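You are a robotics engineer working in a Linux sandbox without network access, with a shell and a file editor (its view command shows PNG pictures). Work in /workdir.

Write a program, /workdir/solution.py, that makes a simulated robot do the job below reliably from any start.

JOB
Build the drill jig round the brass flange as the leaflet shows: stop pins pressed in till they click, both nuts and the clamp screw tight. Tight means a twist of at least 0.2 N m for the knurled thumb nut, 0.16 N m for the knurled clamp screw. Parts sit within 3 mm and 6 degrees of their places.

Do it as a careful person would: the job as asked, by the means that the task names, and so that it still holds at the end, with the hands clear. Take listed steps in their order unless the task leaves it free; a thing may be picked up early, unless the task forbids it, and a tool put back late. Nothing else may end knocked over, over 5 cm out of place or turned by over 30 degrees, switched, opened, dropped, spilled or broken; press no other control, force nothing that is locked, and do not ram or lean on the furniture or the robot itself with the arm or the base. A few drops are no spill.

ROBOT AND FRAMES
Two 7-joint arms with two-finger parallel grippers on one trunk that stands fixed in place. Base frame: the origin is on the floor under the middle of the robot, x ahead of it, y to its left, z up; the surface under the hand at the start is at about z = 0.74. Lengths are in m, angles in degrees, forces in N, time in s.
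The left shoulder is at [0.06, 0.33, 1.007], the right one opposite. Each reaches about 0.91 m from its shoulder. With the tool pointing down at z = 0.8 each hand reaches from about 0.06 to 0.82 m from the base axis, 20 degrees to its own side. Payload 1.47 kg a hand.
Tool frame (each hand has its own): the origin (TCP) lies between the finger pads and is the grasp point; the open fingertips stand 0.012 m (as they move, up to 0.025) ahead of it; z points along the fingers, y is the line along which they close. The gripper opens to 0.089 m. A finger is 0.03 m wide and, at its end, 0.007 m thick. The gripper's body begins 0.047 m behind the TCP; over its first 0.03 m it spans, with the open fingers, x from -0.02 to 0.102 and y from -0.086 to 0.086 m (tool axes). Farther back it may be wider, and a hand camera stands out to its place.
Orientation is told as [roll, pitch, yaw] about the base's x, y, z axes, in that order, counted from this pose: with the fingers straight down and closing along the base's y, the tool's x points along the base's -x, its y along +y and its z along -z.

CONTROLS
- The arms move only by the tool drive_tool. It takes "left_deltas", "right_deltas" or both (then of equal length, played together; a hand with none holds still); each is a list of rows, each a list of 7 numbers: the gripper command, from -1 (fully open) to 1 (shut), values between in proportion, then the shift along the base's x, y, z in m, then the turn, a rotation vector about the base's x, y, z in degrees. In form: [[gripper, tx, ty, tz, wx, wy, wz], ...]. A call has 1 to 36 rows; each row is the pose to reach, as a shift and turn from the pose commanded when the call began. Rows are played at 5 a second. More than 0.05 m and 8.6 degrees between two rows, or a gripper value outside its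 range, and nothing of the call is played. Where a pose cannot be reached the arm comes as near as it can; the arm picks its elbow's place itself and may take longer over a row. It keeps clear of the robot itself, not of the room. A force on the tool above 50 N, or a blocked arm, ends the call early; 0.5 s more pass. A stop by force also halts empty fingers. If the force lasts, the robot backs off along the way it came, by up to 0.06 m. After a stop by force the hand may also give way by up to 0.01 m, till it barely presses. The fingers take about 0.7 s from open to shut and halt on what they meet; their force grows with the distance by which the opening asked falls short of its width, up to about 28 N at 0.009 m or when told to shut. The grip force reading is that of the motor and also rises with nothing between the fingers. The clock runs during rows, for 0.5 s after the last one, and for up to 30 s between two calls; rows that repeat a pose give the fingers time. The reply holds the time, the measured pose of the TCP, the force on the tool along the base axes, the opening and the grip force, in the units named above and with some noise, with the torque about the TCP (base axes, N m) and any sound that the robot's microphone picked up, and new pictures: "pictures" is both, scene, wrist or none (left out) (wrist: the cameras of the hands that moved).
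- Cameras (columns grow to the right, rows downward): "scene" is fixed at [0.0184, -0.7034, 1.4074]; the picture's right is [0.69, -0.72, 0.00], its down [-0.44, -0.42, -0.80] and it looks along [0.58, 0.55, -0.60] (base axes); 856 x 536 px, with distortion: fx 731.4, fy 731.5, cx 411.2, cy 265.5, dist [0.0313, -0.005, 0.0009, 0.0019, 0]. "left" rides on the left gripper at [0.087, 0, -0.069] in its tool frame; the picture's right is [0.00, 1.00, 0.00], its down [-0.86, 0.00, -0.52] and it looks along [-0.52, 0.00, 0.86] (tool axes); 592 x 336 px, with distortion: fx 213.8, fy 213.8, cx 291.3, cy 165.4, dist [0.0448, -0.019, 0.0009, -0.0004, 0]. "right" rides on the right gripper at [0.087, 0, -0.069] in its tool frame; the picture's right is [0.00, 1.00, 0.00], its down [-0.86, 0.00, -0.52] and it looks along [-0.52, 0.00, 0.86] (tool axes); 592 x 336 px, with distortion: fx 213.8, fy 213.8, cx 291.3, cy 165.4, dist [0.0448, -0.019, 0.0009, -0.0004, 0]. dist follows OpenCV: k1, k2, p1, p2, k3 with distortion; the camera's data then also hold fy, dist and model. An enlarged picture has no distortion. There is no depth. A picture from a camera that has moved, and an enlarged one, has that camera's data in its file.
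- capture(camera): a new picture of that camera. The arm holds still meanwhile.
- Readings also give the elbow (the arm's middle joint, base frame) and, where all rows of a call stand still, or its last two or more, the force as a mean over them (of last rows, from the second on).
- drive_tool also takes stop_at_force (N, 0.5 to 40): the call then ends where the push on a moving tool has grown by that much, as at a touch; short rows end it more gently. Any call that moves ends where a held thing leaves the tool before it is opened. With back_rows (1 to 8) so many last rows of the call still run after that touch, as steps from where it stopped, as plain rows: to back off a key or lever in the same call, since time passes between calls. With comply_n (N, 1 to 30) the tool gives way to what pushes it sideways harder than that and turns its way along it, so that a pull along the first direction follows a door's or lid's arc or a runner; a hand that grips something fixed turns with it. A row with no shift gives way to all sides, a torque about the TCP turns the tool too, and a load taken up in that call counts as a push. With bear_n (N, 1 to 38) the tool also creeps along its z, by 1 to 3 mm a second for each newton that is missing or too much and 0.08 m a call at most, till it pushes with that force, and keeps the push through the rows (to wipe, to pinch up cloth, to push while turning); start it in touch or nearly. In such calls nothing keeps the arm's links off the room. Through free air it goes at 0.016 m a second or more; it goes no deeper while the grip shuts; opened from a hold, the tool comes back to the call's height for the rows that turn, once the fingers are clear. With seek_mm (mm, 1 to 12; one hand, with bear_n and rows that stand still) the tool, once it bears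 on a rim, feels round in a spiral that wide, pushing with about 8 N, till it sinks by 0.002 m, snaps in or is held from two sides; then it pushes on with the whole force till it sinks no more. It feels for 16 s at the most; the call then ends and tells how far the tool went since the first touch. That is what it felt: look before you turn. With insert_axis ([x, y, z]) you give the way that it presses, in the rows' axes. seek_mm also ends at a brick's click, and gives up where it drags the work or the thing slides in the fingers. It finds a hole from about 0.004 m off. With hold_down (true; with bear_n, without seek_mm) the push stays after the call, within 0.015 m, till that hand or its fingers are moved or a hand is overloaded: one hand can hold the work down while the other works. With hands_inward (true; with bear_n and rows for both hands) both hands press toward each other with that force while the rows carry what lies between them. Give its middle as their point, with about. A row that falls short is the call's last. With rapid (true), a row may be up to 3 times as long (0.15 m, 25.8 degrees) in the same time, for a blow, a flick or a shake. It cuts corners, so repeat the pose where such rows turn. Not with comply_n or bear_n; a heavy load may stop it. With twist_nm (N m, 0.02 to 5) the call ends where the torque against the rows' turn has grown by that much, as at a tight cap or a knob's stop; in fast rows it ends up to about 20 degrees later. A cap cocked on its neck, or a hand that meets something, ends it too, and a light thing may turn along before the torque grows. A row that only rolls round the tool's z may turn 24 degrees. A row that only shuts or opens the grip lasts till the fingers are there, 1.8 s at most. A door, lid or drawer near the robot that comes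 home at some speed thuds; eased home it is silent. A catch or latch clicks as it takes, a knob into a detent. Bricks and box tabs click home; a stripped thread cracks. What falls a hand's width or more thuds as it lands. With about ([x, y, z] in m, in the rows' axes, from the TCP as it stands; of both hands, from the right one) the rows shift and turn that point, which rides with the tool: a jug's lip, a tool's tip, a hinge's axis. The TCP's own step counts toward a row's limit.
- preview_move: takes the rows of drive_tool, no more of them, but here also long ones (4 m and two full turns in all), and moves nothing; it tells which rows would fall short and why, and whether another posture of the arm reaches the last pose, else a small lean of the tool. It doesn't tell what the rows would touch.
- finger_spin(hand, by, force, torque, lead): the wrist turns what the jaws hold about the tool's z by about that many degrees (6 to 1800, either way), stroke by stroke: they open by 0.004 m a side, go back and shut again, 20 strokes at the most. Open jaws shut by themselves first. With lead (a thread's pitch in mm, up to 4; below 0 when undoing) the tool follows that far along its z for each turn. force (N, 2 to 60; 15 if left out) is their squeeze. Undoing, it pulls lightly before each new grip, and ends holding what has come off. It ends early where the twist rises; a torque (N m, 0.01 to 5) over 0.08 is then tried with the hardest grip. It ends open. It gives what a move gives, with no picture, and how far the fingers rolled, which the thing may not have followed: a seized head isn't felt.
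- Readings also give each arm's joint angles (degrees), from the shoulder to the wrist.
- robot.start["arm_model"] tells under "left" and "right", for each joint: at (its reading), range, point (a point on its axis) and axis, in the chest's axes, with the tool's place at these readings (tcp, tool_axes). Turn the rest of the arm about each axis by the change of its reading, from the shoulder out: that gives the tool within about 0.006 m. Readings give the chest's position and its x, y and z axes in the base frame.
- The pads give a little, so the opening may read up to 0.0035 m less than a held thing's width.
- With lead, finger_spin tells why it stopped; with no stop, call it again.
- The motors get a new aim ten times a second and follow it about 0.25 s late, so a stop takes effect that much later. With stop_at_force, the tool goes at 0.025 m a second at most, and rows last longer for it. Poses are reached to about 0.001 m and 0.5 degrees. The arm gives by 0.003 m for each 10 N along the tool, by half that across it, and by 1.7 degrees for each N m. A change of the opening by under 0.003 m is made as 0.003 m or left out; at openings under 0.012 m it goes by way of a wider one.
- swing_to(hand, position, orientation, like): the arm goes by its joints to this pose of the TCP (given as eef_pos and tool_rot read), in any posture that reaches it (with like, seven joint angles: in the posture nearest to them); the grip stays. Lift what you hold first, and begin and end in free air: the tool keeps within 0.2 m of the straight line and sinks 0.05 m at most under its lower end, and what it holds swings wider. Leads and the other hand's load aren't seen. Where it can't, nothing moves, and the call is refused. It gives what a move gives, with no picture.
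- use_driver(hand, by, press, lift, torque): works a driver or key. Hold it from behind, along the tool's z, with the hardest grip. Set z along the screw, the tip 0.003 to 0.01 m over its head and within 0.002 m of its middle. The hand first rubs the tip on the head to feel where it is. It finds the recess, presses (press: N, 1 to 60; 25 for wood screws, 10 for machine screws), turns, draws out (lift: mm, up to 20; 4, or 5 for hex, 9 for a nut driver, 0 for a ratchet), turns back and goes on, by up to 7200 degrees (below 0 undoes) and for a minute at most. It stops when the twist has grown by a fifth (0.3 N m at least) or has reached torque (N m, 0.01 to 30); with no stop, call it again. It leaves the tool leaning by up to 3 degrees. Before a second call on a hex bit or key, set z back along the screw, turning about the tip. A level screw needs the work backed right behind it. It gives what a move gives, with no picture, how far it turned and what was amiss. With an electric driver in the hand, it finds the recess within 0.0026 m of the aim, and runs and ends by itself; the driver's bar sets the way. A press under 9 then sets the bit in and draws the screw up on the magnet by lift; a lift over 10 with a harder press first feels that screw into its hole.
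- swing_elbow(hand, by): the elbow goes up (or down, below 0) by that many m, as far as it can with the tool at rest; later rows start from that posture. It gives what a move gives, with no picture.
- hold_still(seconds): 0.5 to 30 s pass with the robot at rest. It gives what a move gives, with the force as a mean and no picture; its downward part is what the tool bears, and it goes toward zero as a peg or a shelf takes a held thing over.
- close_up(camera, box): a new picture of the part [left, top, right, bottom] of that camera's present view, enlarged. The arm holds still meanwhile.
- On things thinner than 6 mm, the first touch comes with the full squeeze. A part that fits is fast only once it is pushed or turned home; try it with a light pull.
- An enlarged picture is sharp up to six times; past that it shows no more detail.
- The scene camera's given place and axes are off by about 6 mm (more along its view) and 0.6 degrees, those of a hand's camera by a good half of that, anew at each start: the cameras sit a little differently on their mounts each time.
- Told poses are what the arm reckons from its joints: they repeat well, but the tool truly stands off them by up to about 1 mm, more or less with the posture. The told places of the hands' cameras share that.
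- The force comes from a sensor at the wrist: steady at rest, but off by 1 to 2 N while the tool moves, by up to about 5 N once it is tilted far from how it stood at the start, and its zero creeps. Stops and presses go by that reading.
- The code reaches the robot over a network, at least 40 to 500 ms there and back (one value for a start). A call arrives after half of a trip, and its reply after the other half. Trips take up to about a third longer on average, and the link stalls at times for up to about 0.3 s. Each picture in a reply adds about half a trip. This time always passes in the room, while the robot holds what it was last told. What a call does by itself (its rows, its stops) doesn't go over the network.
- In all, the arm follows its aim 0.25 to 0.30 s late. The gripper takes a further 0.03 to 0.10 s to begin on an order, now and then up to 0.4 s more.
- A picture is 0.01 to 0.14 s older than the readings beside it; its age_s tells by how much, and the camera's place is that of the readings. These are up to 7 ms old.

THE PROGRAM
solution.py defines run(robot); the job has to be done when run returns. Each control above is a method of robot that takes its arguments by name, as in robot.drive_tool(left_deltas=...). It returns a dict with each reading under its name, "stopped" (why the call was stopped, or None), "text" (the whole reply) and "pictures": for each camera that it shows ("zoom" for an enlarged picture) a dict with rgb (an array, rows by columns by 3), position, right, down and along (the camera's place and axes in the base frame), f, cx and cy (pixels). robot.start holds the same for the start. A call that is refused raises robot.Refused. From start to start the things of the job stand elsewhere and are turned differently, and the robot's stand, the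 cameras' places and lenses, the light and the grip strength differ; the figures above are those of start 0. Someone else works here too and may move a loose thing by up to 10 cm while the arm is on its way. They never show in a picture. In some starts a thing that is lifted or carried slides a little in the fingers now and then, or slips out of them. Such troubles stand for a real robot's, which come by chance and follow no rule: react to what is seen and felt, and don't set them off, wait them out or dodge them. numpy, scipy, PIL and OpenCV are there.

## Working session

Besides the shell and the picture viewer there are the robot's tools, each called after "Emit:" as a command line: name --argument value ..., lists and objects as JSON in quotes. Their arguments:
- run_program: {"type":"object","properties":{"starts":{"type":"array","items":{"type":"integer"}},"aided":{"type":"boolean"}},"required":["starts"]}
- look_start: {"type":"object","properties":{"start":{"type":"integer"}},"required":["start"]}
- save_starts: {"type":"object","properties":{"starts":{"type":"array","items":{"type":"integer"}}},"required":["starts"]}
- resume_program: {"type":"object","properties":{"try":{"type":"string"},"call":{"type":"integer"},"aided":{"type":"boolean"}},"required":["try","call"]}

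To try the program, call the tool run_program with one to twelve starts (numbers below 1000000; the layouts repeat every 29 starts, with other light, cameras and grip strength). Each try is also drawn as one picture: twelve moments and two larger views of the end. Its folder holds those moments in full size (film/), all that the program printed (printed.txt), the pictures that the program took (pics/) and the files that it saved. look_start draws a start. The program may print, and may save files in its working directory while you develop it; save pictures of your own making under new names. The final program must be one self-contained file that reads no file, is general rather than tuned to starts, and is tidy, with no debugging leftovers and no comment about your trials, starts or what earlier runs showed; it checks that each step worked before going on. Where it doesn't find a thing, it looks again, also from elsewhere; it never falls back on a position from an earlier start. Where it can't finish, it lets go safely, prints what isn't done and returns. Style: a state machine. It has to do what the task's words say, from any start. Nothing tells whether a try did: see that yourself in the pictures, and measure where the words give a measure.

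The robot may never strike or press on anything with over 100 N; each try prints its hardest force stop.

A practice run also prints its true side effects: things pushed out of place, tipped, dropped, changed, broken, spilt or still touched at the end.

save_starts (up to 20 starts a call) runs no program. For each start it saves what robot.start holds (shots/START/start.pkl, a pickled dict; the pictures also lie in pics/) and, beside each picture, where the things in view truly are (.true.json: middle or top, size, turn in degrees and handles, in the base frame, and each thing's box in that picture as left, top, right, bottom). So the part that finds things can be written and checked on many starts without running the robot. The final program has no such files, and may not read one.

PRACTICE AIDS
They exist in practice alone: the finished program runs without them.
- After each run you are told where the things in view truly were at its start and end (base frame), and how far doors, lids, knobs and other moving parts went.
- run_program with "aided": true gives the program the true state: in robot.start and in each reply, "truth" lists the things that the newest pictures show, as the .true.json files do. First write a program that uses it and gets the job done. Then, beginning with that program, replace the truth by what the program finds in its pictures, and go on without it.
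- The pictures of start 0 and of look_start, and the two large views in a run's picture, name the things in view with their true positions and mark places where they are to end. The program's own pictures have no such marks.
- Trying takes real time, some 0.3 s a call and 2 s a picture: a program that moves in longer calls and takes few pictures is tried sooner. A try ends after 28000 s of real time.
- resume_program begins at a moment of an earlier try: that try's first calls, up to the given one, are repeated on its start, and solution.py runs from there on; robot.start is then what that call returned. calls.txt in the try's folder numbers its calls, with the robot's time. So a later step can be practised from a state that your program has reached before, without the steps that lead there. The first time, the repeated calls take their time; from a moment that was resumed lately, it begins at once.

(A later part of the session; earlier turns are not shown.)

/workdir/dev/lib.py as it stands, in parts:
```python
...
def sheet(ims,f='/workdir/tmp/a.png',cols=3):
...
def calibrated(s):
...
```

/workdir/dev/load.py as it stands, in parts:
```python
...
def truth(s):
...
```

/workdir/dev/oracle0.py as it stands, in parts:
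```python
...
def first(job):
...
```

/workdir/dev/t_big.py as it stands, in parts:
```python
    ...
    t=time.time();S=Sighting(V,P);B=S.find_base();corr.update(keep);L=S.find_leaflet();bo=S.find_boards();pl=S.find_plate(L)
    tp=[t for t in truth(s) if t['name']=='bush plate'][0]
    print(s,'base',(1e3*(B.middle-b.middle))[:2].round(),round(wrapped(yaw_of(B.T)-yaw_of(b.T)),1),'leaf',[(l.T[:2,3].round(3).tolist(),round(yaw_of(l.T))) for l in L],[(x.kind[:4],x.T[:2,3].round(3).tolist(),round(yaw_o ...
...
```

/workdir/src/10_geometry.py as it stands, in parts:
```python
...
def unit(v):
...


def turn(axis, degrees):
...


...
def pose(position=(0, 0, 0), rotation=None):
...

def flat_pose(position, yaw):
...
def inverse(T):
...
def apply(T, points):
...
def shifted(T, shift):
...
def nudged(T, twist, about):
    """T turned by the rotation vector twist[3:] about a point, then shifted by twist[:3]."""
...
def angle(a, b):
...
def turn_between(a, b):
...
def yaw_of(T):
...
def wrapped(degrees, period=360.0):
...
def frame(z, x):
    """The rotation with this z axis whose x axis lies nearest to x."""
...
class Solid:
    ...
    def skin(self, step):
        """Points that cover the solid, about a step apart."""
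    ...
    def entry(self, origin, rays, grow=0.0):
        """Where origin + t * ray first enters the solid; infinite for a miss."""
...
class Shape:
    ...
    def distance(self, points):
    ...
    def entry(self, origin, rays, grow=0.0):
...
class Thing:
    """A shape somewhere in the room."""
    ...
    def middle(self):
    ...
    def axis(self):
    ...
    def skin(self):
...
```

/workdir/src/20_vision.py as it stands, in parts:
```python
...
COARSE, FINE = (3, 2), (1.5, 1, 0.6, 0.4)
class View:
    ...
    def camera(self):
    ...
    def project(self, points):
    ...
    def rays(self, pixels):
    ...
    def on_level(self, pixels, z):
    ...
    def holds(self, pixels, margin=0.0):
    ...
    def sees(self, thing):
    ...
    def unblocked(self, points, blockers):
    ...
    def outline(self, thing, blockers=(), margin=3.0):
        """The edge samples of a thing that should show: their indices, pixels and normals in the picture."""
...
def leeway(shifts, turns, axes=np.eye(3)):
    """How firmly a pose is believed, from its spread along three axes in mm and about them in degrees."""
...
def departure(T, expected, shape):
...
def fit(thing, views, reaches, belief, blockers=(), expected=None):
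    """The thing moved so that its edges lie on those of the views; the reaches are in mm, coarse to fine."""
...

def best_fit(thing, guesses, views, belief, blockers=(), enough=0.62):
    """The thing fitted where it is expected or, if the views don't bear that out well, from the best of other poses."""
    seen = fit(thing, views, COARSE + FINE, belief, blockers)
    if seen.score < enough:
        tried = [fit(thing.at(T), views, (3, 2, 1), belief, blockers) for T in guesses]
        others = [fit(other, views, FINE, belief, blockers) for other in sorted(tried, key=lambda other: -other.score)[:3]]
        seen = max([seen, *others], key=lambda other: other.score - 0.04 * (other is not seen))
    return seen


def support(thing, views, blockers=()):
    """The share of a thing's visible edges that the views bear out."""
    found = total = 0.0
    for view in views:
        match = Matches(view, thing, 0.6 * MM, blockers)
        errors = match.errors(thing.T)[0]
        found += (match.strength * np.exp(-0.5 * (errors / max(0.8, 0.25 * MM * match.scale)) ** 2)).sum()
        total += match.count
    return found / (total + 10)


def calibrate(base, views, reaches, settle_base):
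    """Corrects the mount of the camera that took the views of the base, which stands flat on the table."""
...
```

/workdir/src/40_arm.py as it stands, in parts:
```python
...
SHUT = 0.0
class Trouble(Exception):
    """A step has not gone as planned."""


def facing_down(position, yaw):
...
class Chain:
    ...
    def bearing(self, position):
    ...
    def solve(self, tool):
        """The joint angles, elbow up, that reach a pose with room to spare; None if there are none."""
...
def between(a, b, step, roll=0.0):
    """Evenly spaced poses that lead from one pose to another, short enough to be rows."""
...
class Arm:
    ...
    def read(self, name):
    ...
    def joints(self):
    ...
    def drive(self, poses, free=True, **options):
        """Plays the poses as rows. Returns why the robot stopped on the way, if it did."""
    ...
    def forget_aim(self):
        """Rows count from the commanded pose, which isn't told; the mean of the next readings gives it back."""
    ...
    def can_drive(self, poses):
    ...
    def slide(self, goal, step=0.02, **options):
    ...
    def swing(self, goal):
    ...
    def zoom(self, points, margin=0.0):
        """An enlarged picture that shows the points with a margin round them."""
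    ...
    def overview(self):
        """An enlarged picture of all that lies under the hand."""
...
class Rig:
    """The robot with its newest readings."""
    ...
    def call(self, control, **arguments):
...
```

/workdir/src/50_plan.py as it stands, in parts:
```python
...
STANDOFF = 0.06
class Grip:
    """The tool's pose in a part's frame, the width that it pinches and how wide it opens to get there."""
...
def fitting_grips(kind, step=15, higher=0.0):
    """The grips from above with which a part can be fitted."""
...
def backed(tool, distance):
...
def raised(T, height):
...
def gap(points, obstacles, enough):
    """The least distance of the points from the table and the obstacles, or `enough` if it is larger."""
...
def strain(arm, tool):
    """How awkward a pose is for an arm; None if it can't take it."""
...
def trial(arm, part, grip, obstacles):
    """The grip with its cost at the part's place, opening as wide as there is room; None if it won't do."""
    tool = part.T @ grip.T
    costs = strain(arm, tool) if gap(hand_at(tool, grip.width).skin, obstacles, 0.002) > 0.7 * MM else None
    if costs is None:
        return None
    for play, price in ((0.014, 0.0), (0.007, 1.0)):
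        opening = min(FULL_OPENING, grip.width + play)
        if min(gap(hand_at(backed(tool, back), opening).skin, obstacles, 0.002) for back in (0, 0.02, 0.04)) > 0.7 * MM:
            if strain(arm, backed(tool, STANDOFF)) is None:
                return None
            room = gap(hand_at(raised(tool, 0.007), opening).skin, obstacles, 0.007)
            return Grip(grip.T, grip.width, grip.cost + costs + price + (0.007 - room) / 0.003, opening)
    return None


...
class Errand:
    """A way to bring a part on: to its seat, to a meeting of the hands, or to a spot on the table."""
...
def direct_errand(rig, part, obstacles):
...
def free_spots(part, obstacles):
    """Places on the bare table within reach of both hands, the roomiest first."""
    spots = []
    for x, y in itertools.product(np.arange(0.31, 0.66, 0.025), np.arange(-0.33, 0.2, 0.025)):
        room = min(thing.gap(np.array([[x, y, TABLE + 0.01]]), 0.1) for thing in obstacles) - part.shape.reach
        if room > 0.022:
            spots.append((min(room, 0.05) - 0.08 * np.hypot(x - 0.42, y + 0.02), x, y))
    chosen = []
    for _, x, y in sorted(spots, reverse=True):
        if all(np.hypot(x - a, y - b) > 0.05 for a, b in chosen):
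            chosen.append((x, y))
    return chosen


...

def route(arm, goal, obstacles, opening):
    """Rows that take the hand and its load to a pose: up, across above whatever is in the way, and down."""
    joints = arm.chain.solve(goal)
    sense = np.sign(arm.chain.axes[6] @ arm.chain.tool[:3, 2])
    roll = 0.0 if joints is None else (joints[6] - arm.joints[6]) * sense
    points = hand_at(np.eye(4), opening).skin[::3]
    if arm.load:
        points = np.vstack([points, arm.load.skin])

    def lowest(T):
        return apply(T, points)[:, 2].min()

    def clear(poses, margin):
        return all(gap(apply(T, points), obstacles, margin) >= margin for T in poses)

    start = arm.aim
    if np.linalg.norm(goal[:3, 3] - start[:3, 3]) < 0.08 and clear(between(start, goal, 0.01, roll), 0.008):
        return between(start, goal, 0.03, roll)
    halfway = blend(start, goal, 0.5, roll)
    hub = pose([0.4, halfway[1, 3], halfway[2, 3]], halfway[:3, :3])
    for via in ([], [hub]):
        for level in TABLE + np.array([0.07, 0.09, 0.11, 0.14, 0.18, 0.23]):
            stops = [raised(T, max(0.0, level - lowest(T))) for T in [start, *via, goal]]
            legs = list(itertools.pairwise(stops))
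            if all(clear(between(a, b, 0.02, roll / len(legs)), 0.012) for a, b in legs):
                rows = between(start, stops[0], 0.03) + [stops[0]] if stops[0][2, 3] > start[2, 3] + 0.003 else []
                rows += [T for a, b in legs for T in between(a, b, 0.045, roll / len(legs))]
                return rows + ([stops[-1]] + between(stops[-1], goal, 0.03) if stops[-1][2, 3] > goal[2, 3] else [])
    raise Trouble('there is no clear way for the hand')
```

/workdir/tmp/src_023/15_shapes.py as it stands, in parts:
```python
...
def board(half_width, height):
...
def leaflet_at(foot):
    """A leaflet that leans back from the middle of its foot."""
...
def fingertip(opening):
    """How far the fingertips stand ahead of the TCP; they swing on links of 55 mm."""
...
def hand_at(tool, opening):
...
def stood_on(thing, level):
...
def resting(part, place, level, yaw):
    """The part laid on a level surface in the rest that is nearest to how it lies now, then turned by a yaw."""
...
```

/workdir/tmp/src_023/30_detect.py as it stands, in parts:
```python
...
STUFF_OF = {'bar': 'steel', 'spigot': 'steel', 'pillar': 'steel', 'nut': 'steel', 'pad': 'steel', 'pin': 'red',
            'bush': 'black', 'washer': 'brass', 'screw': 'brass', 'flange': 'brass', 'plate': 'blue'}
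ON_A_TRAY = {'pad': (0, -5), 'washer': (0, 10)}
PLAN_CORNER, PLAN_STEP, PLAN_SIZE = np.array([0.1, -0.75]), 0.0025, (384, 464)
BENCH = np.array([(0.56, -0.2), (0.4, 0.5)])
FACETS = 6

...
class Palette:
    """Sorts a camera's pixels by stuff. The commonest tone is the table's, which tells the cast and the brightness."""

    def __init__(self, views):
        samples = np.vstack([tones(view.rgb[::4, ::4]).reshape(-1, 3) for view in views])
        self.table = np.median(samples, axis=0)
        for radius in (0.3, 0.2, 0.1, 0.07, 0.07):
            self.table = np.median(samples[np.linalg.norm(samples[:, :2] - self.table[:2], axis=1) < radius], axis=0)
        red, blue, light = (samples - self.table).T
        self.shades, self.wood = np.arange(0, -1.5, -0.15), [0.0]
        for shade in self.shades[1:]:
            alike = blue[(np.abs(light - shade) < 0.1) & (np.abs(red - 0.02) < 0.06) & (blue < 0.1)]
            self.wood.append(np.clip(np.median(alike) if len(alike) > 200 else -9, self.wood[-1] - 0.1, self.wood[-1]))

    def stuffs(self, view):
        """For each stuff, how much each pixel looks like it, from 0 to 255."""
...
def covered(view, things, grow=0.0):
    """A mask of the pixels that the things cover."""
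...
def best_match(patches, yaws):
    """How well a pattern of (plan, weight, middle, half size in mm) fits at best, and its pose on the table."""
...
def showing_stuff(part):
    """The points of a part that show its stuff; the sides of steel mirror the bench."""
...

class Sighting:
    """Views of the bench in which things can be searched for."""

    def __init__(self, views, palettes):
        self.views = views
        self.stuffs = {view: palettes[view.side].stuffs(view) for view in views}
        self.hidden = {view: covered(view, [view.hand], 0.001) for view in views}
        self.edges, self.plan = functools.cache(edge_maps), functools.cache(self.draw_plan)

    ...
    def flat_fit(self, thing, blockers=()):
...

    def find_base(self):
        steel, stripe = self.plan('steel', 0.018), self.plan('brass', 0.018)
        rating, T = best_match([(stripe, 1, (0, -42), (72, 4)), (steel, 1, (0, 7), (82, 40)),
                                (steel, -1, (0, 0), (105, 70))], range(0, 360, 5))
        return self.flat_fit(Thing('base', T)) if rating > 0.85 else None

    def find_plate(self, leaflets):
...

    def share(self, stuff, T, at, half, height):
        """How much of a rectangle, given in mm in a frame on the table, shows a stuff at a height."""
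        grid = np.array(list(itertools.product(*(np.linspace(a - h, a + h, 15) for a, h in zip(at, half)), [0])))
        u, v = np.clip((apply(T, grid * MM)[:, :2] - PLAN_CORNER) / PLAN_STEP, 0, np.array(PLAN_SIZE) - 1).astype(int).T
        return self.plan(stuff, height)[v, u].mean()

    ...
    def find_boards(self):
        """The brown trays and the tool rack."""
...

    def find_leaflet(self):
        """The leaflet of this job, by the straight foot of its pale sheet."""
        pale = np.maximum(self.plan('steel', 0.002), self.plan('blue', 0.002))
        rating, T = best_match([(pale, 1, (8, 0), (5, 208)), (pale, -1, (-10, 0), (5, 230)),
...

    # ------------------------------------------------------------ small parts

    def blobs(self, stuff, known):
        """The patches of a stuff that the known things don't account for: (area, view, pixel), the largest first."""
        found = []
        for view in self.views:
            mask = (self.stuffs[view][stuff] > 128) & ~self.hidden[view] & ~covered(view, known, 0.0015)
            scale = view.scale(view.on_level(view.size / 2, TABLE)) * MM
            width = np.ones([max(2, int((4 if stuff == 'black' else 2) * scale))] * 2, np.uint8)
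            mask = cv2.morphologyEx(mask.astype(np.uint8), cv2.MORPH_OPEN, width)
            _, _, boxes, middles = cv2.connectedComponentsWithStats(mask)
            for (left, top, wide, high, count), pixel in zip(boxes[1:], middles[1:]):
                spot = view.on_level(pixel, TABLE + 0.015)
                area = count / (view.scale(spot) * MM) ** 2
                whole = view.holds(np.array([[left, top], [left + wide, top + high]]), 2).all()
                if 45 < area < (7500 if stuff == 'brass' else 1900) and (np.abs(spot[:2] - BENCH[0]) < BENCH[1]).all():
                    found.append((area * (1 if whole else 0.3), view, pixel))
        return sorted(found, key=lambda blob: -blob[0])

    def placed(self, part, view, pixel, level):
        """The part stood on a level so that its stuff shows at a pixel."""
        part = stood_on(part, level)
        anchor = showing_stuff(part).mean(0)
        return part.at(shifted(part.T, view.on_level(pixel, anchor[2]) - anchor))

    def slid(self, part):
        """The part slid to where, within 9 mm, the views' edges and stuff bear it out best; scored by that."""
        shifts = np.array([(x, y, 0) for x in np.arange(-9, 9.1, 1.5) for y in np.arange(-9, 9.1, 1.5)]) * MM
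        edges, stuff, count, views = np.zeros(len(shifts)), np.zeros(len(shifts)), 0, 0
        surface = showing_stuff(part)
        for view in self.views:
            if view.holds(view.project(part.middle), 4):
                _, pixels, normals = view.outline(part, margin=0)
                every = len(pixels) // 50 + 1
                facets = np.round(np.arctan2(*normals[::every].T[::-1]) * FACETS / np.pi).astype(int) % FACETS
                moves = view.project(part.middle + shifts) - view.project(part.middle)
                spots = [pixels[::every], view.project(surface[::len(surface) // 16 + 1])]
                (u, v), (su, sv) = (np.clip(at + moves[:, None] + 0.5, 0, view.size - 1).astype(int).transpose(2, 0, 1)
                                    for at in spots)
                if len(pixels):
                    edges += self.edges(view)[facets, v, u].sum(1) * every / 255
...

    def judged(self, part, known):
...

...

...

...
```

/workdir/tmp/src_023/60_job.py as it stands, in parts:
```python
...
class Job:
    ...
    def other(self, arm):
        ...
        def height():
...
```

```bash
cd /workdir && python - <<'E'
s=open('src/30_detect.py').read()
i=s.index('    # ------------------------------------------------------------ small parts')
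s=s[:i]+'''    # ------------------------------------------------------------ small parts

    def blobs(self, stuff, masked):
        """The patches of a stuff on the bench that the things don't account for: (area, view, pixel), the largest first."""
        found, leaflets = [], [thing for thing in masked if thing.kind == 'leaflet']
        for view in self.views:
            mask = (self.stuffs[view][stuff] > 128) & ~self.hidden[view] & ~covered(view, masked, 0.0015)
            scale = view.scale(view.on_level(view.size / 2, TABLE)) * MM
            width = np.ones([max(2, int((4 if stuff == 'black' else 2) * scale))] * 2, np.uint8)
            mask = cv2.morphologyEx(mask.astype(np.uint8), cv2.MORPH_OPEN, width)
            _, _, boxes, middles = cv2.connectedComponentsWithStats(mask)
            for (left, top, wide, high, count), pixel in zip(boxes[1:], middles[1:]):
                spot = view.on_level(pixel, TABLE + 0.015)
                area = count / (view.scale(spot) * MM) ** 2
                whole = view.holds(np.array([[left, top], [left + wide, top + high]]), 2).all()
                behind = any((apply(inverse(sheet.T), spot) * (1, 1, -1) > (-1, -0.21, 0.005)).all()
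                             and apply(inverse(sheet.T), spot)[1] < 0.21 for sheet in leaflets)
                if 45 < area < (7500 if stuff == 'brass' else 1900) and on_bench(spot, stuff) and not behind:
                    found.append((area * (1 if whole else 0.3), view, pixel))
        return sorted(found, key=lambda blob: -blob[0])

    def placed(self, part, view, pixel, level):
        """The part stood on a level so that its stuff shows at a pixel."""
        part = stood_on(part, level)
        anchor = showing_stuff(part).mean(0)
        return part.at(shifted(part.T, view.on_level(pixel, anchor[2]) - anchor))

    def slid(self, part):
        """The part slid a little to where the views' edges and stuff bear it out best; scored by that."""
        steps = np.arange(-24, 24.1, 2) if part.kind == 'flange' else np.arange(-9, 9.1, 1.5)
        shifts = np.array(list(itertools.product(steps, steps, [0]))) * MM
        edges, stuff, count, views = np.zeros(len(shifts)), np.zeros(len(shifts)), 0, 0
        surface = showing_stuff(part)
        for view in self.views:
            if view.holds(view.project(part.middle), 4):
                _, pixels, normals = view.outline(part, margin=0)
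                every = len(pixels) // 50 + 1
                facets = np.round(np.arctan2(*normals[::every].T[::-1]) * FACETS / np.pi).astype(int) % FACETS
                moves = view.project(part.middle + shifts) - view.project(part.middle)
                spots = [pixels[::every], view.project(surface[::len(surface) // 16 + 1])]
                (u, v), (su, sv) = (np.clip(at + moves[:, None] + 0.5, 0, view.size - 1).astype(int).transpose(2, 0, 1)
                                    for at in spots)
                if len(pixels):
                    edges += self.edges(view)[facets, v, u].sum(1) * every / 255
                    stuff += self.stuffs[view][STUFF_OF[part.kind]][sv, su].mean(1) / 255
                    count, views = count + len(pixels), views + 1
        rating = edges / (count + 30) * np.sqrt(stuff / max(views, 1))
        return Thing(part.kind, shifted(part.T, shifts[rating.argmax()]), score=rating.max())

    def judged(self, part, known):
        """The part fitted to the views, and scored by its edges and its stuff in each of them."""
        part = fit(part, self.views, (2.5, 2, 1.5, 1), leeway(3, 6), known)
        scores, weights = [0.0], [15]
        for view in self.views:
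            count = len(view.outline(part, known)[0]) if view.sees(part) else 0
            if count > 15:
                own = fit(part, [view], (2, 1.5, 1), leeway(1.0, 0.3), known)
                points = showing_stuff(own)
                pixels = view.project(points[view.unblocked(points, known)])
                u, v = pixels[view.holds(pixels)].round().astype(int).T
                stuff = self.stuffs[view][STUFF_OF[part.kind]][v, u].mean() / 255 if len(u) > 3 else 0.5
                scores.append(own.score * min(1.0, stuff / (0.25 if part.kind == 'screw' else 0.5)))
                weights.append(count)
        part.score = np.average(scores, weights=weights)
        return part

    def identify(self, view, pixel, area, kinds, known, effort):
        """The part that accounts best for a patch; the effort is how many level guesses are also tried leaning."""
        guesses = []
        for kind in kinds:
            if area < 4 * (SHAPES[kind].reach / MM) ** 2 and (area > 200 or kind != 'flange'):
                levels = levels_under(lambda z: view.on_level(pixel, z + 0.005), kind, known)
                guesses += [self.slid(self.placed(Thing(kind, pose(rotation=R)), view, pixel, level))
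                            for R in stances(kind) for level in levels]
        guesses.sort(key=lambda guess: -guess.score)
        if not guesses or guesses[0].score < 0.13:
            return None
        best = max((self.judged(guess, known) for guess in guesses[:4]), key=lambda part: part.score)
        if 0.2 < best.score < 0.62:
            leaning = [self.slid(self.placed(guess.at(pose(rotation=turn(turn(UP, way)[0], lean) @ guess.T[:3, :3])),
                                             view, pixel, guess.skin[:, 2].min() if k % 5 == 4 else TABLE))
                       for k, guess in enumerate(guesses[:effort]) for way in range(0, 360, 45) for lean in (15, 32, 48)]
            leaning.sort(key=lambda guess: -guess.score)
            others = [self.judged(guess, known) for guess in leaning[:2 + effort // 4] if guess.score > 0.9 * guesses[0].score]
            best = max([best, *others], key=lambda part: part.score - 0.03 * (part is not best))
        return best

    def candidates(self, kinds, known, thorough):
        """The parts of these kinds that account for patches among the known things."""
        found = []
        for stuff in ('red', 'black', 'brass', 'steel'):
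            alike = [kind for kind in kinds if STUFF_OF[kind] == stuff]
            masked = [thing for thing in known if 'tray' not in thing.kind and
                      (not thorough or STUFF_OF.get(thing.kind, stuff) == stuff)]
            tried = []
            for area, view, pixel in self.blobs(stuff, masked + found)[:25] if alike else []:
                eye, ray, spot = view.camera[:3, 3], view.rays(pixel[None]), view.on_level(pixel, TABLE + 0.015)
                sure = [part for part in found if part.score > 0.55]
                if sum(np.linalg.norm(spot - other) < 0.015 for other in tried) < 2 and \\
                        all(np.isinf(part.entry(eye, ray, 0.002)[0]) for part in sure):
                    tried.append(spot)
                    part = self.identify(view, pixel, area, alike, known + sure, 15 if thorough else 4)
                    log('blob', stuff, area, spot, part and (part.kind, round(part.score, 2), part.middle))
                    found += [part] if part and part.score > 0.38 else []
        return found

    def find_parts(self, wanted, known, guesses=(), doubts=()):
        """Parts for a list of kinds: first the guesses, then what is plain to see, then whatever is likeliest.

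        A part counts for less where one has been missed before.
        """
        def merit(part):
            return part.score - 0.12 * sum(np.linalg.norm(part.middle - spot) < 0.015 for spot in doubts)

        wanted, parts = list(wanted), []
        searches = [(0.55, lambda kinds: [self.judged(guess, known) for guess in guesses if guess.kind in kinds]),
                    (0.5, lambda kinds: self.candidates(kinds, known + parts, False)),
                    (0.15, lambda kinds: self.candidates(kinds, known + parts, True))]
        for least, search in searches:
            for part in sorted(search(sorted(set(wanted))), key=merit, reverse=True):
                if part.kind in wanted and merit(part) > least and \\
                        all(other.gap(part.skin, 0.001) > -0.003 for other in parts):
                    wanted.remove(part.kind)
                    parts.append(part)
        return [settled(part, known) for part in parts]
'''
s=s.replace('''ON_A_TRAY = {'pad': (0, -5), 'washer': (0, 10)}
''','''TOPS = {'low tray': 18, 'high tray': 22, 'base': 18, 'flange': 16, 'plate': 10}
ON_A_TRAY = {'pad': (0, -5), 'washer': (0, 10), 'nut': (1.2,)}
''')
s=s.replace("'flange': 'brass', 'plate': 'blue'}","'flange': 'brass', 'plate': 'blue', 'base': 'steel'}")
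s=s.replace('''BENCH = np.array([(0.56, -0.2), (0.4, 0.5)])
''','')
s=s.replace('''class Sighting:''','''def on_bench(spot, stuff):
    """Whether a place is one to search; the grey bench at the side looks like steel."""
    return 0.16 < spot[0] < 0.96 and (-0.62 if stuff == 'steel' else -0.7) < spot[1] < 0.3


def levels_under(place_at, kind, known):
    """The heights on which a kind of part may rest at a place, which is given as a function of the height."""
    levels = [TABLE]
    for thing in known:
        if thing.kind in TOPS and thing.axis[2] > 0.99:
            top = thing.T[2, 3] + TOPS[thing.kind] * MM
            if thing.gap(place_at(top)[None], 0.03) < 0.022:
                levels += [top + lift * MM for lift in (ON_A_TRAY.get(kind, [0]) if 'tray' in thing.kind else [0])]
    return levels


def settled(part, known):
    """The part set exactly into the rest and onto the level that it is near to, if there are such."""
    foot, place = part.skin[:, 2].min(), part.middle[:2]
    calm = resting(part, place, foot, 0)
    if turn_between(part.T, calm.T) > (12 if part.kind == 'washer' else 6):
        return part
    rests = [stood_on(calm, level) for level in levels_under(lambda z: np.array([*place, z]), part.kind, known)]
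    rest = min(rests, key=lambda rest: abs(rest.middle[2] - part.middle[2]))
    return rest if abs(rest.middle[2] - part.middle[2]) < 2.5 * MM else part


class Sighting:''')
s=s.replace('''                behind = any((apply(inverse(sheet.T), spot) * (1, 1, -1) > (-1, -0.21, 0.005)).all()
                             and apply(inverse(sheet.T), spot)[1] < 0.21 for sheet in leaflets)
''','''                behind = any(abs(y) < 0.21 and z < -0.005 for _, y, z in (apply(inverse(T), spot) for T in leaflets))
''').replace('''found, leaflets = [], [thing for thing in masked if thing.kind == 'leaflet']''','''found, leaflets = [], [thing.T for thing in masked if thing.kind == 'leaflet']''')
s=s.replace('''    # ------------------------------------------------------------ small parts
''','''    def find_fixtures(self):
        """The trays, the rack and both leaflets."""
        boards = self.find_boards()
        others = [leaflet_at(board.T @ pose((0.175, 0.205, 0))) for board in boards if board.kind == 'rack']
        return boards + self.find_leaflet() + others

    # ------------------------------------------------------------ small parts
''')
open('src/30_detect.py','w').write(s)
E
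cat > dev/t_parts.py <<'E'
import lib
from lib import *
import pickle
NAMES={'rest bar':'bar','spacer pillar':'pillar','thick washer':'washer','centre spigot':'spigot','brass flange':'flange','clamp pad':'pad','drill bush':'bush','stop pin':'pin','knurled thumb nut':'nut','knurled clamp screw':'screw'}
WANT=dict(bar=2,spigot=1,pin=2,flange=1,pad=1,pillar=2,washer=2,nut=2,bush=4,screw=1)
def scene(s):
    return [Thing(k,T,score=sc) for k,T,sc in pickle.load(open(f'/workdir/tmp/cal/scene{s}.pkl','rb'))]
if __name__=='__main__':
  for s in map(int,sys.argv[1:]):
    LOG=open(f'/workdir/tmp/cal/parts{s}.log','w')
    lib.log=lambda *a,**k:print(*[np.round(x,3) if isinstance(x,(float,np.floating,np.ndarray)) else x for x in a],file=LOG,flush=True)
    V,b=calibrated(s);R=(4,3,2,1.5,1,0.7);t=time.time()
    b=calibrate(b,V[6:10]+[v for v in V[:6] if v.side=='right' and v.sees(b)],R,True)
    calibrate(b,V[10:12]+[v for v in V[:6] if v.side=='left' and v.sees(b)],R,False)
    V=V[:6];P={k:Palette([v for v in V if v.side==k]) for k in('left','right')}
    S=Sighting(V,P);F=S.find_fixtures();pl=S.find_plate(F);F+=[Thing('rest',pl.T)]
    parts=S.find_parts([k for k,n in WANT.items() for _ in range(n)],[b,pl]+F)
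    pickle.dump([(p.kind,p.T,p.score) for p in parts],open(f'/workdir/tmp/cal/parts{s}.pkl','wb'))
    pickle.dump([(p.kind,p.T,p.score) for p in [b]+F+[pl]+parts],open(f'/workdir/tmp/cal/scene{s}.pkl','wb'))
    miss={k:n-sum(p.kind==k for p in parts) for k,n in WANT.items()};bad=[]
    for tr in truth(s):
        k=NAMES.get(tr['name'])
        if k:
            d=min([np.linalg.norm((p.middle-tr['centre'])) for p in parts if p.kind==k],default=9)
            if d>0.002: bad.append((k,np.round(tr['centre'],3).tolist(),round(d*1000)))
    print(s,[f.kind[0] for f in F],'missing',{k:n for k,n in miss.items() if n},'bad',bad,'low',[(p.kind,round(float(p.score),2)) for p in parts+[pl] if p.score<0.55],round(time.time()-t),flush=True)
E
sed -i '/from t_parts import fixtures/d' dev/t_show.py
cd dev; (python t_parts.py 5 16 24 26 0 2 4 6 8 10 12 14 18 20 22 > ../tmp/pa.txt 2>&1 &) ; (python t_parts.py 13 3 1 7 9 11 15 17 19 21 23 25 27 28 > ../tmp/pb.txt 2>&1 &); sleep 150; cat ../tmp/pa.txt ../tmp/pb.txt
```

```text
5 ['h', 'r', 'l', 'l', 'l', 'r'] missing {} bad [('bar', [0.74, 0.129, 0.748], 2), ('spigot', [0.888, 0.088, 0.755], 3)] low [('bar', 0.54)] 33
16 ['h', 'r', 'l', 'l', 'l', 'r'] missing {} bad [] low [('pin', 0.53)] 35
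24 ['l', 'h', 'r', 'l', 'l', 'r'] missing {} bad [] low [('screw', 0.53)] 57
13 ['h', 'r', 'l', 'l', 'l', 'r'] missing {} bad [] low [('washer', 0.53)] 46
3 ['h', 'l', 'r', 'l', 'l', 'r'] missing {} bad [] low [] 35
1 ['h', 'l', 'r', 'l', 'l', 'r'] missing {} bad [] low [] 39
```

```bash
cd /workdir && python - <<'E'
def sub(f,a,b,n=1):
    s=open(f).read();assert s.count(a)>=1,(f,a);open(f,'w').write(s.replace(a,b,n))
f='src/20_vision.py'
s=open(f).read();i=s.index('def best_fit');j=s.index('def support')
open(f,'w').write(s[:i]+'''def best_fit(thing, views, belief, guesses, wider, blockers=()):
    """The thing fitted where it is expected or, if the views don't bear that out well, from other guessed poses."""
    seen = fit(thing, views, COARSE + FINE, belief, blockers)
    if seen.score > 0.65:
        return seen
    tried = sorted((fit(thing.at(T), views, (3, 2, 1), wider, blockers) for T in guesses), key=lambda other: -other.score)
    others = [fit(other, views, FINE, belief, blockers) for other in tried[:3]]
    return max([seen, *others], key=lambda other: other.score - 0.05 * (other is not seen))


'''+s[j:])
f='src/30_detect.py'
sub(f,'''    def __init__(self, views, palettes):
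        self.views = views
''','''    def __init__(self, views):
        palettes = {side: Palette([view for view in views if view.side == side]) for side in {view.side for view in views}}
        self.views = views
''')
s=open(f).read();i=s.index('    def find_base');j=s.index('    def share')
open(f,'w').write(s[:i]+'''    def guess_base(self):
        """The likeliest place of the base, by its steel top and its stripe; scored by how well they fit."""
        steel, stripe = self.plan('steel', 0.018), self.plan('brass', 0.018)
        rating, T = best_match([(stripe, 1, (0, -42), (72, 4)), (steel, 1, (0, 7), (82, 40)),
                                (steel, -1, (0, 0), (105, 70))], range(0, 360, 5))
        return Thing('base', T, score=rating)

    def find_plate(self, known):
        """The blue plate, on its wooden rest, on the table or leaning."""
        blue = self.plan('blue', 0.026)
        rating, T = best_match([(blue, 1.5, (0, 0), (78, 26)), (blue, -1, (0, 0), (95, 43))], range(0, 180, 4))
        if rating < 0.5:
            return None
        leaflets = [thing for thing in known if thing.kind == 'leaflet']
        plate = max((self.flat_fit(Thing('plate', shifted(T, height * UP)), leaflets) for height in (0, 0.016)),
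                    key=lambda plate: plate.score)
        leaning = [stood_on(Thing('plate', T @ pose(rotation=turn(*lean))), TABLE)
                   for lean in ((X_AXIS, 20), (X_AXIS, -20), (Y_AXIS, 8), (Y_AXIS, -8)) if plate.score < 0.45]
        others = [fit(other, self.views, (8, 6, 4, 3, 2, 1.5), leeway(9, 8), leaflets) for other in leaning]
        return max([plate, *others], key=lambda other: other.score - 0.08 * (other is not plate))

'''+s[j:])
f='src/50_plan.py'
sub(f,"for back in (0, 0.02, 0.04)) > 0.7 * MM:","for back in (0, 0.02, 0.04, STANDOFF)) > 0.7 * MM:")
sub(f,"TABLE + 0.01]]), 0.1) for thing","TABLE + 0.01]]), 0.14) for thing")
sub(f,'''def route(arm''','''def aside_errand(arm, obstacles, attempt):
    """A way to put a load down on the bare table, if possible in one of its rests; each attempt has its own spot."""
    part = arm.load.at(facing_down((0, 0, 0), 0) @ arm.load.T)
    grip, spots = Grip(inverse(arm.load.T), arm.pinch.width), free_spots(part, obstacles)
    spots = spots[attempt % 3:] + spots[:attempt % 3]
    for at_rest, (x, y), yaw in itertools.product((True, False), spots[:6], range(0, 360, 45)):
        there = part.at(flat_pose((x, y, 0), yaw) @ part.T)
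        there = resting(there, (x, y), TABLE, 0) if at_rest else stood_on(there, TABLE)
        if trial(arm, there.at(raised(there.T, 0.004)), grip, obstacles):
            return Errand(arm, there, grip, 0, spot=there.T)
    raise Trouble(f'there is no room to put the {part.kind} down')


def stands_near(arm, spot, short):
    """Two poses from which a hand's camera sees a spot, with the hand short of it by a distance."""
    way = spot[:2] - arm.chain.shoulder[:2]
    place = arm.chain.shoulder[:2] + unit(way) * np.clip(np.linalg.norm(way) - short, 0.3, 0.64)
    return [facing_down((*place, 0.93), arm.chain.bearing(place) + yaw) for yaw in (35, -45)]


def route(arm''')
f='src/40_arm.py'
sub(f,'''    """A step has not gone as planned."""
''','''    """A step has not gone as planned; `place` is where to look for the reason."""

    def __init__(self, reason, place=None):
        super().__init__(reason)
        self.place = place
''')
sub('dev/t_parts.py',"V=V[:6];P={k:Palette([v for v in V if v.side==k]) for k in('left','right')}\n    S=Sighting(V,P)","S=Sighting(V[:6])")
E
cat > src/60_job.py <<'E'

# ---------------------------------------------------------------- the jig and the bench

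class Seat:
    """A part's place: on which fitted thing, where on it in mm, and how far above it the part first engages."""

    def __init__(self, name, kind, on, at, entry):
        self.name, self.kind, self.on = name, kind, on
        self.T, self.entry = pose(np.array(at) * MM), entry * MM


SEATS = [
    *(Seat(f'rest bar {k + 1}', 'bar', 'base', (0, y, 14), 4) for k, y in enumerate((19.55, -19.55))),
    Seat('spigot', 'spigot', 'base', (0, 0, 8), 10),
    *(Seat(f'stop pin {k + 1}', 'pin', 'base', (x, 34.9, 8), 10) for k, x in enumerate((20, -20))),
    Seat('flange', 'flange', 'base', (0, 0, 30), 16),
    Seat('clamp pad', 'pad', 'flange', (0, 0, 11), 5),
    *(Seat(f'pillar {k + 1}', 'pillar', 'base', (x, 0, 18), 62) for k, x in enumerate((66, -66))),
    Seat('bush plate', 'plate', 'base', (0, 0, 58), 22),
    *(Seat(f'washer {k + 1}', 'washer', 'base', (x, 0, 68), 12) for k, x in enumerate((66, -66))),
    *(Seat(f'thumb nut {k + 1}', 'nut', 'base', (x, 0, 72), 8) for k, x in enumerate((66, -66))),
    *(Seat(f'drill bush {k + 1}', 'bush', 'bush plate', (x, y, -8), 18)
      for k, (x, y) in enumerate(itertools.product((26, -26), (13, -13)))),
    Seat('clamp screw', 'screw', 'bush plate', (0, 0, -3), 13),
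]
PITCH, TIGHT = 1.25, {'nut': 0.3, 'screw': 0.25}
PUSH_FITS = {'pin', 'spigot', 'bush'}


class Bench:
    """What is known to be where. Fitted parts are placed in the frame of the base, and so follow it."""

    def __init__(self):
        self.base, self.fitted, self.fixtures, self.loose, self.doubts = None, {}, [], [], []

    def mounted(self, base):
        return [part.at(base.T @ part.T) for part in self.fitted.values()]

    @property
    def jig(self):
        return [self.base, *self.mounted(self.base)] if self.base else []

    def obstacles(self, but=None):
        return self.jig + self.fixtures + [part for part in self.loose if part is not but]

    def pose_of(self, seat):
        return self.base.T @ (seat.T if seat.on == 'base' else self.fitted[seat.on].T @ seat.T)

    def offset(self, part, seat):
        """How far a part is from a seat: to the side, upward, and in degrees."""
        seated = part.at(self.pose_of(seat))
        shift, tilt = part.middle - seated.middle, angle(part.axis, UP)
        tilt = min(tilt, 180 - tilt) if part.kind in REVERSIBLE else tilt
        twist = 0 if part.shape.round else abs(wrapped(yaw_of(part.T) - yaw_of(seated.T), 180))
        return np.hypot(*shift[:2]), shift[2], max(tilt, twist)

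    def replace(self, part, seen):
        self.loose[self.loose.index(part)] = seen
        return seen

    def mount(self, part, seat):
        self.loose.remove(part)
        T = pose([*part.middle[:2], self.pose_of(seat)[2, 3]], frame(UP, part.T[:3, 0]))
        self.fitted[seat.name] = part.at(inverse(self.base.T) @ T)

    def measure_jig(self, views, seat, blockers):
        """Measures the base anew, and the part that a seat is on."""
        base = fit(self.base, views, COARSE + FINE, leeway((2, 2, 0.1), (0.05, 0.05, 2)), self.jig[1:] + blockers)
        if base.score < 0.5:
            wide = fit(self.base, views, (8, 6, 4, *COARSE, *FINE), leeway((8, 8, 0.1), (0.05, 0.05, 5)), self.jig[1:] + blockers)
            base = max(base, wide, key=lambda found: found.score)
        log('base', departure(base.T, self.base.T, base.shape), base.score, view=views[-1] if base.score < 0.55 else None, things=[base])
        if base.score < 0.33:
            raise Trouble('the base is not where it was', base.middle)
        self.base = base
        if seat.on != 'base':
            holder, *others = sorted(self.mounted(base), key=lambda part: part.kind != self.fitted[seat.on].kind)
            seen = fit(holder, views, (2, *FINE), leeway((0.7, 0.7, 0.2), (0.1, 0.1, 1)), others + blockers)
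            log('holder', departure(seen.T, holder.T, seen.shape), seen.score)
            if seen.score > 0.4:
                self.fitted[seat.on] = seen.at(inverse(base.T) @ seen.T)

    def locate_base(self, sighting):
        guess = sighting.guess_base()
        if not self.fitted and guess.score > 0.85:
            self.base = sighting.flat_fit(guess)
            return
        found = [sighting.flat_fit(base, self.mounted(base)) for base in ([self.base, guess] if self.base else [])]
        base = max(found, key=lambda base: base.score, default=None)
        log('bases', [base.score for base in found])
        if base is None or base.score < 0.22:
            raise Trouble('the base is not to be seen', guess.middle)
        self.base = base

    def locate_parts(self, sighting, seats):
        """Finds the fixtures, and the parts for the seats; the first of these may be in its seat already."""
        if len(self.fixtures) < 5:
            self.fixtures = [thing for thing in self.fixtures if thing.kind == 'rest'] + sighting.find_fixtures()
        wanted, seat = [seat.kind for seat in seats], seats[0]
        guesses = self.loose + [Thing(seat.kind, raised(self.pose_of(seat), lift))
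                                for lift in np.arange(0, seat.entry + MM, 4 * MM) if self.loose]
        plate = sighting.find_plate(self.fixtures) if 'plate' in wanted else None
        plates = [plate] if plate and plate.score > 0.25 else []
        if plates and abs(plate.T[2, 3] - TABLE - 0.016) < MM and all(thing.kind != 'rest' for thing in self.fixtures):
            self.fixtures.append(Thing('rest', plate.T))
        wanted = [kind for kind in wanted if kind != 'plate' or not plates]
        self.loose = plates + sighting.find_parts(wanted, self.jig + self.fixtures + plates, guesses, self.doubts)
        log('found', [(part.kind, part.middle.round(3).tolist(), round(angle(part.axis, UP)), round(float(part.score), 2)) for part in self.loose])
E
cat > src/70_job.py <<'E'

# ---------------------------------------------------------------- the job

PARKED = {'left': facing_down((0.30, 0.30, 0.98), 175), 'right': facing_down((0.32, -0.45, 0.98), 165)}
# Where the hands look over the bench from, as (x, y, yaw from the arm's bearing). The two sets take turns.
OUTLOOKS = [
    {'left': [(0.44, 0.21, -40), (0.63, 0.20, -100), (0.48, -0.16, -50)],
     'right': [(0.30, -0.48, 75), (0.62, -0.56, 130), (0.68, -0.36, 40), (0.63, -0.12, 75)]},
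    {'left': [(0.67, 0.15, 35), (0.48, -0.02, 130), (0.31, -0.05, 45)],
     'right': [(0.32, -0.31, -40), (0.46, -0.43, -60), (0.68, -0.40, -40), (0.68, -0.15, -35)]},
]
# How far the arm gives for each newton that the tool pushes down with, and for each that pushes it sideways.
GIVE_DOWN, GIVE_OUT, GIVE_ACROSS = 0.6 * MM, 0.25 * MM, 0.5 * MM
SETBACKS_A_SEAT, SETBACKS_IN_ALL = 9, 45


def between_pads(load, grip):
    """A held part's pose in the tool, set square and midway between the pads."""
    closing = load.T[:3, :3] @ grip.T[:3, 1]
    T = nudged(load.T, np.concatenate([np.zeros(3), np.cross(closing, Y_AXIS)]), load.middle)
    return load.at(shifted(T, (0, -load.middle[1], 0)))


def slid_poses(arm):
    """The axes of a hand's grip (level, closing, upward), and poses to which its load may have slid."""
    axes = frame(arm.tool[:3, 1], UP)[:, [1, 2, 0]]
    slides = itertools.product((-4, 0, 4), (4, 0, -4, -8, -13), (-24, -12, 0, 12, 24))
    return axes, [nudged(arm.held.T, [*(axes @ (aside, 0, rise) * MM), *(np.radians(degrees) * axes[:, 1])], arm.tool[:3, 3])
                  for aside, rise, degrees in slides]


class Job:
    """The state machine. Each state is a method that returns the next one."""

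    def __init__(self, robot):
        self.rig, self.bench = Rig(robot), Bench()
        self.left, self.right = self.rig.left, self.rig.right
        self.todo, self.setbacks, self.all_setbacks = list(SEATS), 0, 0
        self.sighting, self.surveys, self.calibrated = None, 0, False
        self.stale, self.suspect = True, None
        self.errand = self.wanted = self.placed = self.heading = self.tare = None
        self.secured = False

    @property
    def seat(self):
        return self.todo[0]

    @property
    def seat_pose(self):
        return self.bench.pose_of(self.seat)

    def other(self, arm):
        return self.left if arm is self.right else self.right

    def step(self, state):
        """Runs a state. Trouble leads to recovery, and to the end if that fails again and again."""
        try:
            return state()
        except Trouble as trouble:
            self.note_setback(trouble)
            self.stale, self.suspect = True, self.suspect if trouble.place is None else trouble.place
            return self.recover if self.setbacks < SETBACKS_A_SEAT + 4 else self.abandon

    def note_setback(self, reason):
        print(f'{self.seat.name}: {reason}')
        self.setbacks, self.all_setbacks = self.setbacks + 1, self.all_setbacks + 1

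    @property
    def exhausted(self):
        return self.setbacks > SETBACKS_A_SEAT or self.all_setbacks > SETBACKS_IN_ALL

    # ------------------------------------------------------------ moves

    def expect(self, arm, stopped=None):
        """Raises if a move was cut short or the hand has lost its load."""
        if arm.has_lost_load:
            raise Trouble(f'the {arm.load.kind} has slipped from the fingers', arm.tool[:3, 3])
        if stopped:
            raise Trouble(f'the {arm.side} hand was stopped: {stopped}', arm.tool[:3, 3])

    def swing_round(self, arm, goal):
        """Lifts the hand high above the bench and swings the arm into its usual posture for a goal."""
        here = arm.aim
        arm.slide(raised(here, max(0.0, 0.92 - here[2, 3])), 0.03)
        arm.slide(pose((min(here[0, 3], 0.5), here[1, 3], 1.0), here[:3, :3]), 0.04)
        if arm.tool[2, 3] < 0.97:
            raise Trouble(f'the {arm.side} hand would not rise')
        spots = [pose((x, goal[1, 3], 1.0), goal[:3, :3]) for x in (0.45, 0.38, 0.52, 0.3)]
        arm.swing(next((T for T in spots if arm.chain.solve(T) is not None), PARKED[arm.side]))
        self.expect(arm)

    def travel(self, arm, goal, opening=None):
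        """Takes the hand to a pose, changing the arm's posture first if the way is beyond its joints."""
        arm.asked = arm.asked if opening is None else opening
        for swung in (False, True):
            rows = route(arm, goal, self.bench.obstacles(), max(arm.opening, arm.asked))
            if arm.can_drive(rows):
                return self.expect(arm, arm.drive(rows + [goal]))
            log('swing round', arm.side)
            if not swung:
                self.swing_round(arm, goal)
        raise Trouble(f'the {arm.side} arm would not get there')

    def park(self, arm):
        if np.linalg.norm(arm.aim[:3, 3] - PARKED[arm.side][:3, 3]) > 0.02:
            self.travel(arm, PARKED[arm.side])

    def take(self, arm, part, grip, view, belief, blockers):
        """Goes in from the standoff, measures the part from there as well, and closes on it."""
        tool = part.T @ grip.T
        arm.asked = grip.opening
        self.expect(arm, arm.drive(between(arm.aim, backed(tool, 0.04), 0.02) + [backed(tool, 0.04)] * 2))
        stopped = arm.slide(tool, 0.005, stop_at_force=5)
        self.expect(arm, stopped if np.linalg.norm(arm.tool[:3, 3] - tool[:3, 3]) > 0.002 else None)
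        if stopped:
            arm.drive([backed(arm.aim, 0.7 * MM)])
        close = arm.zoom(part.skin, 0.006)
        seen = fit(part, [view, close], FINE, belief, blockers)
        log('stereo', departure(seen.T, part.T, seen.shape), seen.score, view=close if seen.score < 0.6 else None, things=[seen])
        part = seen if seen.score > 0.75 * part.score else part
        arm.grip(SHUT)
        if not -0.004 < arm.opening - grip.width < 0.002:
            raise Trouble(f'the fingers have not closed on the {part.kind} as they should', part.middle)
        arm.load, arm.pinch = between_pads(part.at(inverse(arm.tool) @ part.T), grip), grip

    def let_go(self, arm, play=0.007):
        arm.load = None
        arm.grip(min(FULL_OPENING, arm.opening + play))

    def lower(self, arm, tool, force):
        """Lowers the hand, slowly at first and at last, till it touches or is a little below a pose."""
        rows = between(arm.aim, raised(arm.aim, -0.006), 0.0015)
        rows += between(rows[-1], raised(tool, 0.004), 0.005) if rows[-1][2, 3] > tool[2, 3] + 0.005 else []
        rows += between(rows[-1], raised(tool, -0.003), 0.0015) if rows[-1][2, 3] > tool[2, 3] - 0.003 else []
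        arm.drive(rows, stop_at_force=force, free=False)
        self.expect(arm)
        return arm.tool[2, 3] - tool[2, 3]

    def push(self, place, force, circle=0.0):
        """One step toward pushing down with a force, allowing for the arm's give, so the tool stays over its place."""
        arm = self.right
        felt, out = arm.force - self.tare, unit([*(place[:2] - arm.chain.shoulder[:2]), 0])
        more = float(np.clip(force - felt[2], -40, 7))
        astray = (arm.tool[:3, 3] - place - GIVE_ACROSS * felt) * (1, 1, 0)
        goal = shifted(arm.aim, -more * (GIVE_DOWN * UP + GIVE_OUT * out) - 0.8 * astray)
        rows = between(arm.aim, goal, 0.002)
        if circle:
            rows += [shifted(goal, circle * turn(UP, degrees)[0]) for degrees in range(0, 400, 50)]
        self.expect(arm, arm.drive(rows + [goal], free=False))
        log('push', force, circle, arm.force - self.tare, arm.tool[:3, 3] - place)

    def ease_off(self, place):
        arm = self.right
        arm.drive(between(arm.aim, pose([*place[:2], arm.tool[2, 3]], arm.aim[:3, :3]), 0.004), free=False)

    def leave_in_seat(self, play=0.007):
        self.placed = self.right.held
        self.bench.loose.append(self.placed)
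        self.let_go(self.right, play)

    def seated_tool(self):
        """The pose of the right tool that puts its load in the seat, turned like the heading."""
        seat, load = self.seat_pose, self.right.load
        if load.shape.round:
            seat = pose(seat[:3, 3], frame(seat[:3, 2], self.heading @ load.T[:3, 0]))
        elif (self.heading @ load.T[:3, 0]) @ seat[:3, 0] < 0:
            seat = seat @ flat_pose((0, 0, 0), 180)
        return seat @ inverse(load.T)

    def choose_heading(self):
        """Turns the hand so that it has room at the seat and, for a thread, a long stroke ahead of it."""
        arm, choices = self.right, []
        for yaw in range(0, 360, 15):
            self.heading = facing_down((0, 0, 0), yaw_of(self.bench.base.T) + yaw)[:3, :3]
            tool = self.seated_tool()
            cost = strain(arm, tool)
            if cost is not None:
                hand = hand_at(raised(tool, 0.003), min(FULL_OPENING, arm.pinch.width + 0.007))
                room = gap(hand.skin, self.bench.obstacles(), 0.004) / MM
                cost = (arm.chain.solve(tool)[6] + 160) / 100 if self.seat.kind in TIGHT else cost
                choices += [(cost - room, yaw, self.heading)] if room > -1 else []
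        if not choices:
            raise Trouble(f'the {arm.load.kind} cannot be fitted as it is held', self.seat_pose[:3, 3])
        self.heading = min(choices, key=lambda choice: choice[:2])[2]

    def look_at_load(self, arm, view):
        """Measures how the load sits in the hand. Tells whether it was seen."""
        held, (axes, guesses) = arm.held, slid_poses(arm)
        seen = best_fit(held, [view], leeway((0.3, 0.15, 2.5), (0.3, 3, 0.3), axes),
                        guesses, leeway((2, 0.15, 3), (0.5, 6, 0.5), axes))
        log('load', held.kind, departure(seen.T, held.T, held.shape), seen.score, view=view, things=[seen])
        if seen.score > 0.45:
            arm.load = between_pads(seen.at(inverse(arm.tool) @ seen.T), arm.pinch)
        return seen.score > 0.45

    def call_of(self, part):
        """The state that a part at the seat calls for; None if it is not in the seat."""
        aside, height, degrees = self.bench.offset(part, self.seat)
        if part.score < 0.35 or aside > 2.5 * MM or degrees > 5 or height < -4 * MM:
            return None
        if height < 2.2 * MM and (self.secured or part.kind not in ('pin', *TIGHT)):
            return self.accept
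        if part.kind in TIGHT:
            return self.tighten if height < self.seat.entry + 1.5 * MM else None
        return self.press if part.kind in PUSH_FITS and height < self.seat.entry - 2 * MM else None

    # ------------------------------------------------------------ states: finding things

    def prepare(self):
        for arm in (self.left, self.right):
            arm.swing(PARKED[arm.side])
        return self.survey

    def survey(self):
        """Looks over the whole bench, and more closely at a place where something went amiss."""
        views, outlooks = [], OUTLOOKS[self.surveys % len(OUTLOOKS)]
        self.surveys += 1
        for arm in (self.left, self.right):
            stands = [facing_down((x, y, 1.05), arm.chain.bearing((x, y)) + yaw) for x, y, yaw in outlooks[arm.side]]
            if self.calibrated and self.suspect is not None and (self.suspect[1] > 0.02) == (arm is self.left):
                stands += stands_near(arm, self.suspect, 0.03)[::int(np.sign(outlooks[arm.side][-1][2]))]
            self.park(self.other(arm))
            for stand in stands:
                self.travel(arm, stand, FULL_OPENING)
                views.append(arm.overview())
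        self.sighting = Sighting(views)
        self.bench.locate_base(self.sighting)
        return self.take_stock if self.calibrated else self.calibrate

    def calibrate(self):
        """Finds how both cameras sit on their mounts, from views of the base."""
        base = self.bench.base
        around = [facing_down((*base.middle[:2], 0.885), self.right.chain.bearing(base.middle) + yaw)
                  for yaw in (60, 140, 220, 300)]
        for arm, stands in ((self.right, around), (self.left, stands_near(self.left, base.middle, 0.12))):
            self.park(self.other(arm))
            views = []
            for stand in stands:
                self.travel(arm, stand)
                views.append(arm.zoom(base.skin, 0.012))
            far = [view for view in self.sighting.views if view.side == arm.side and view.sees(base)]
            base = calibrate(base, views, (6, 5, 4, 3, 2, 1.5, 1, 0.7), arm is self.right)
            base = calibrate(base, views + far, (4, 3, 2, 1.5, 1, 0.7), arm is self.right)
            scores = [fit(base, [view], FINE, leeway(0.5, 0.2)).score for view in views]
            log('calibrated', arm.side, departure(self.rig.corrections[arm.side], np.eye(4), SHAPES['washer']), np.round(scores, 2), view=views[-1], things=[base])
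            if min(scores) < 0.35:
                self.rig.corrections.update(left=np.eye(4), right=np.eye(4))
                raise Trouble('the views of the base do not agree')
        self.bench.base, self.calibrated = base, True
        return self.take_stock

    def take_stock(self):
        self.bench.locate_parts(self.sighting, self.todo)
        self.sighting, self.stale, self.suspect = None, False, None
        return self.choose

    def choose(self):
        """Picks the part for the next seat and the way to bring it on."""
        if not self.todo or self.exhausted:
            return self.finish
        if self.stale:
            return self.survey
        parts = [part for part in self.bench.loose if part.kind == self.seat.kind]
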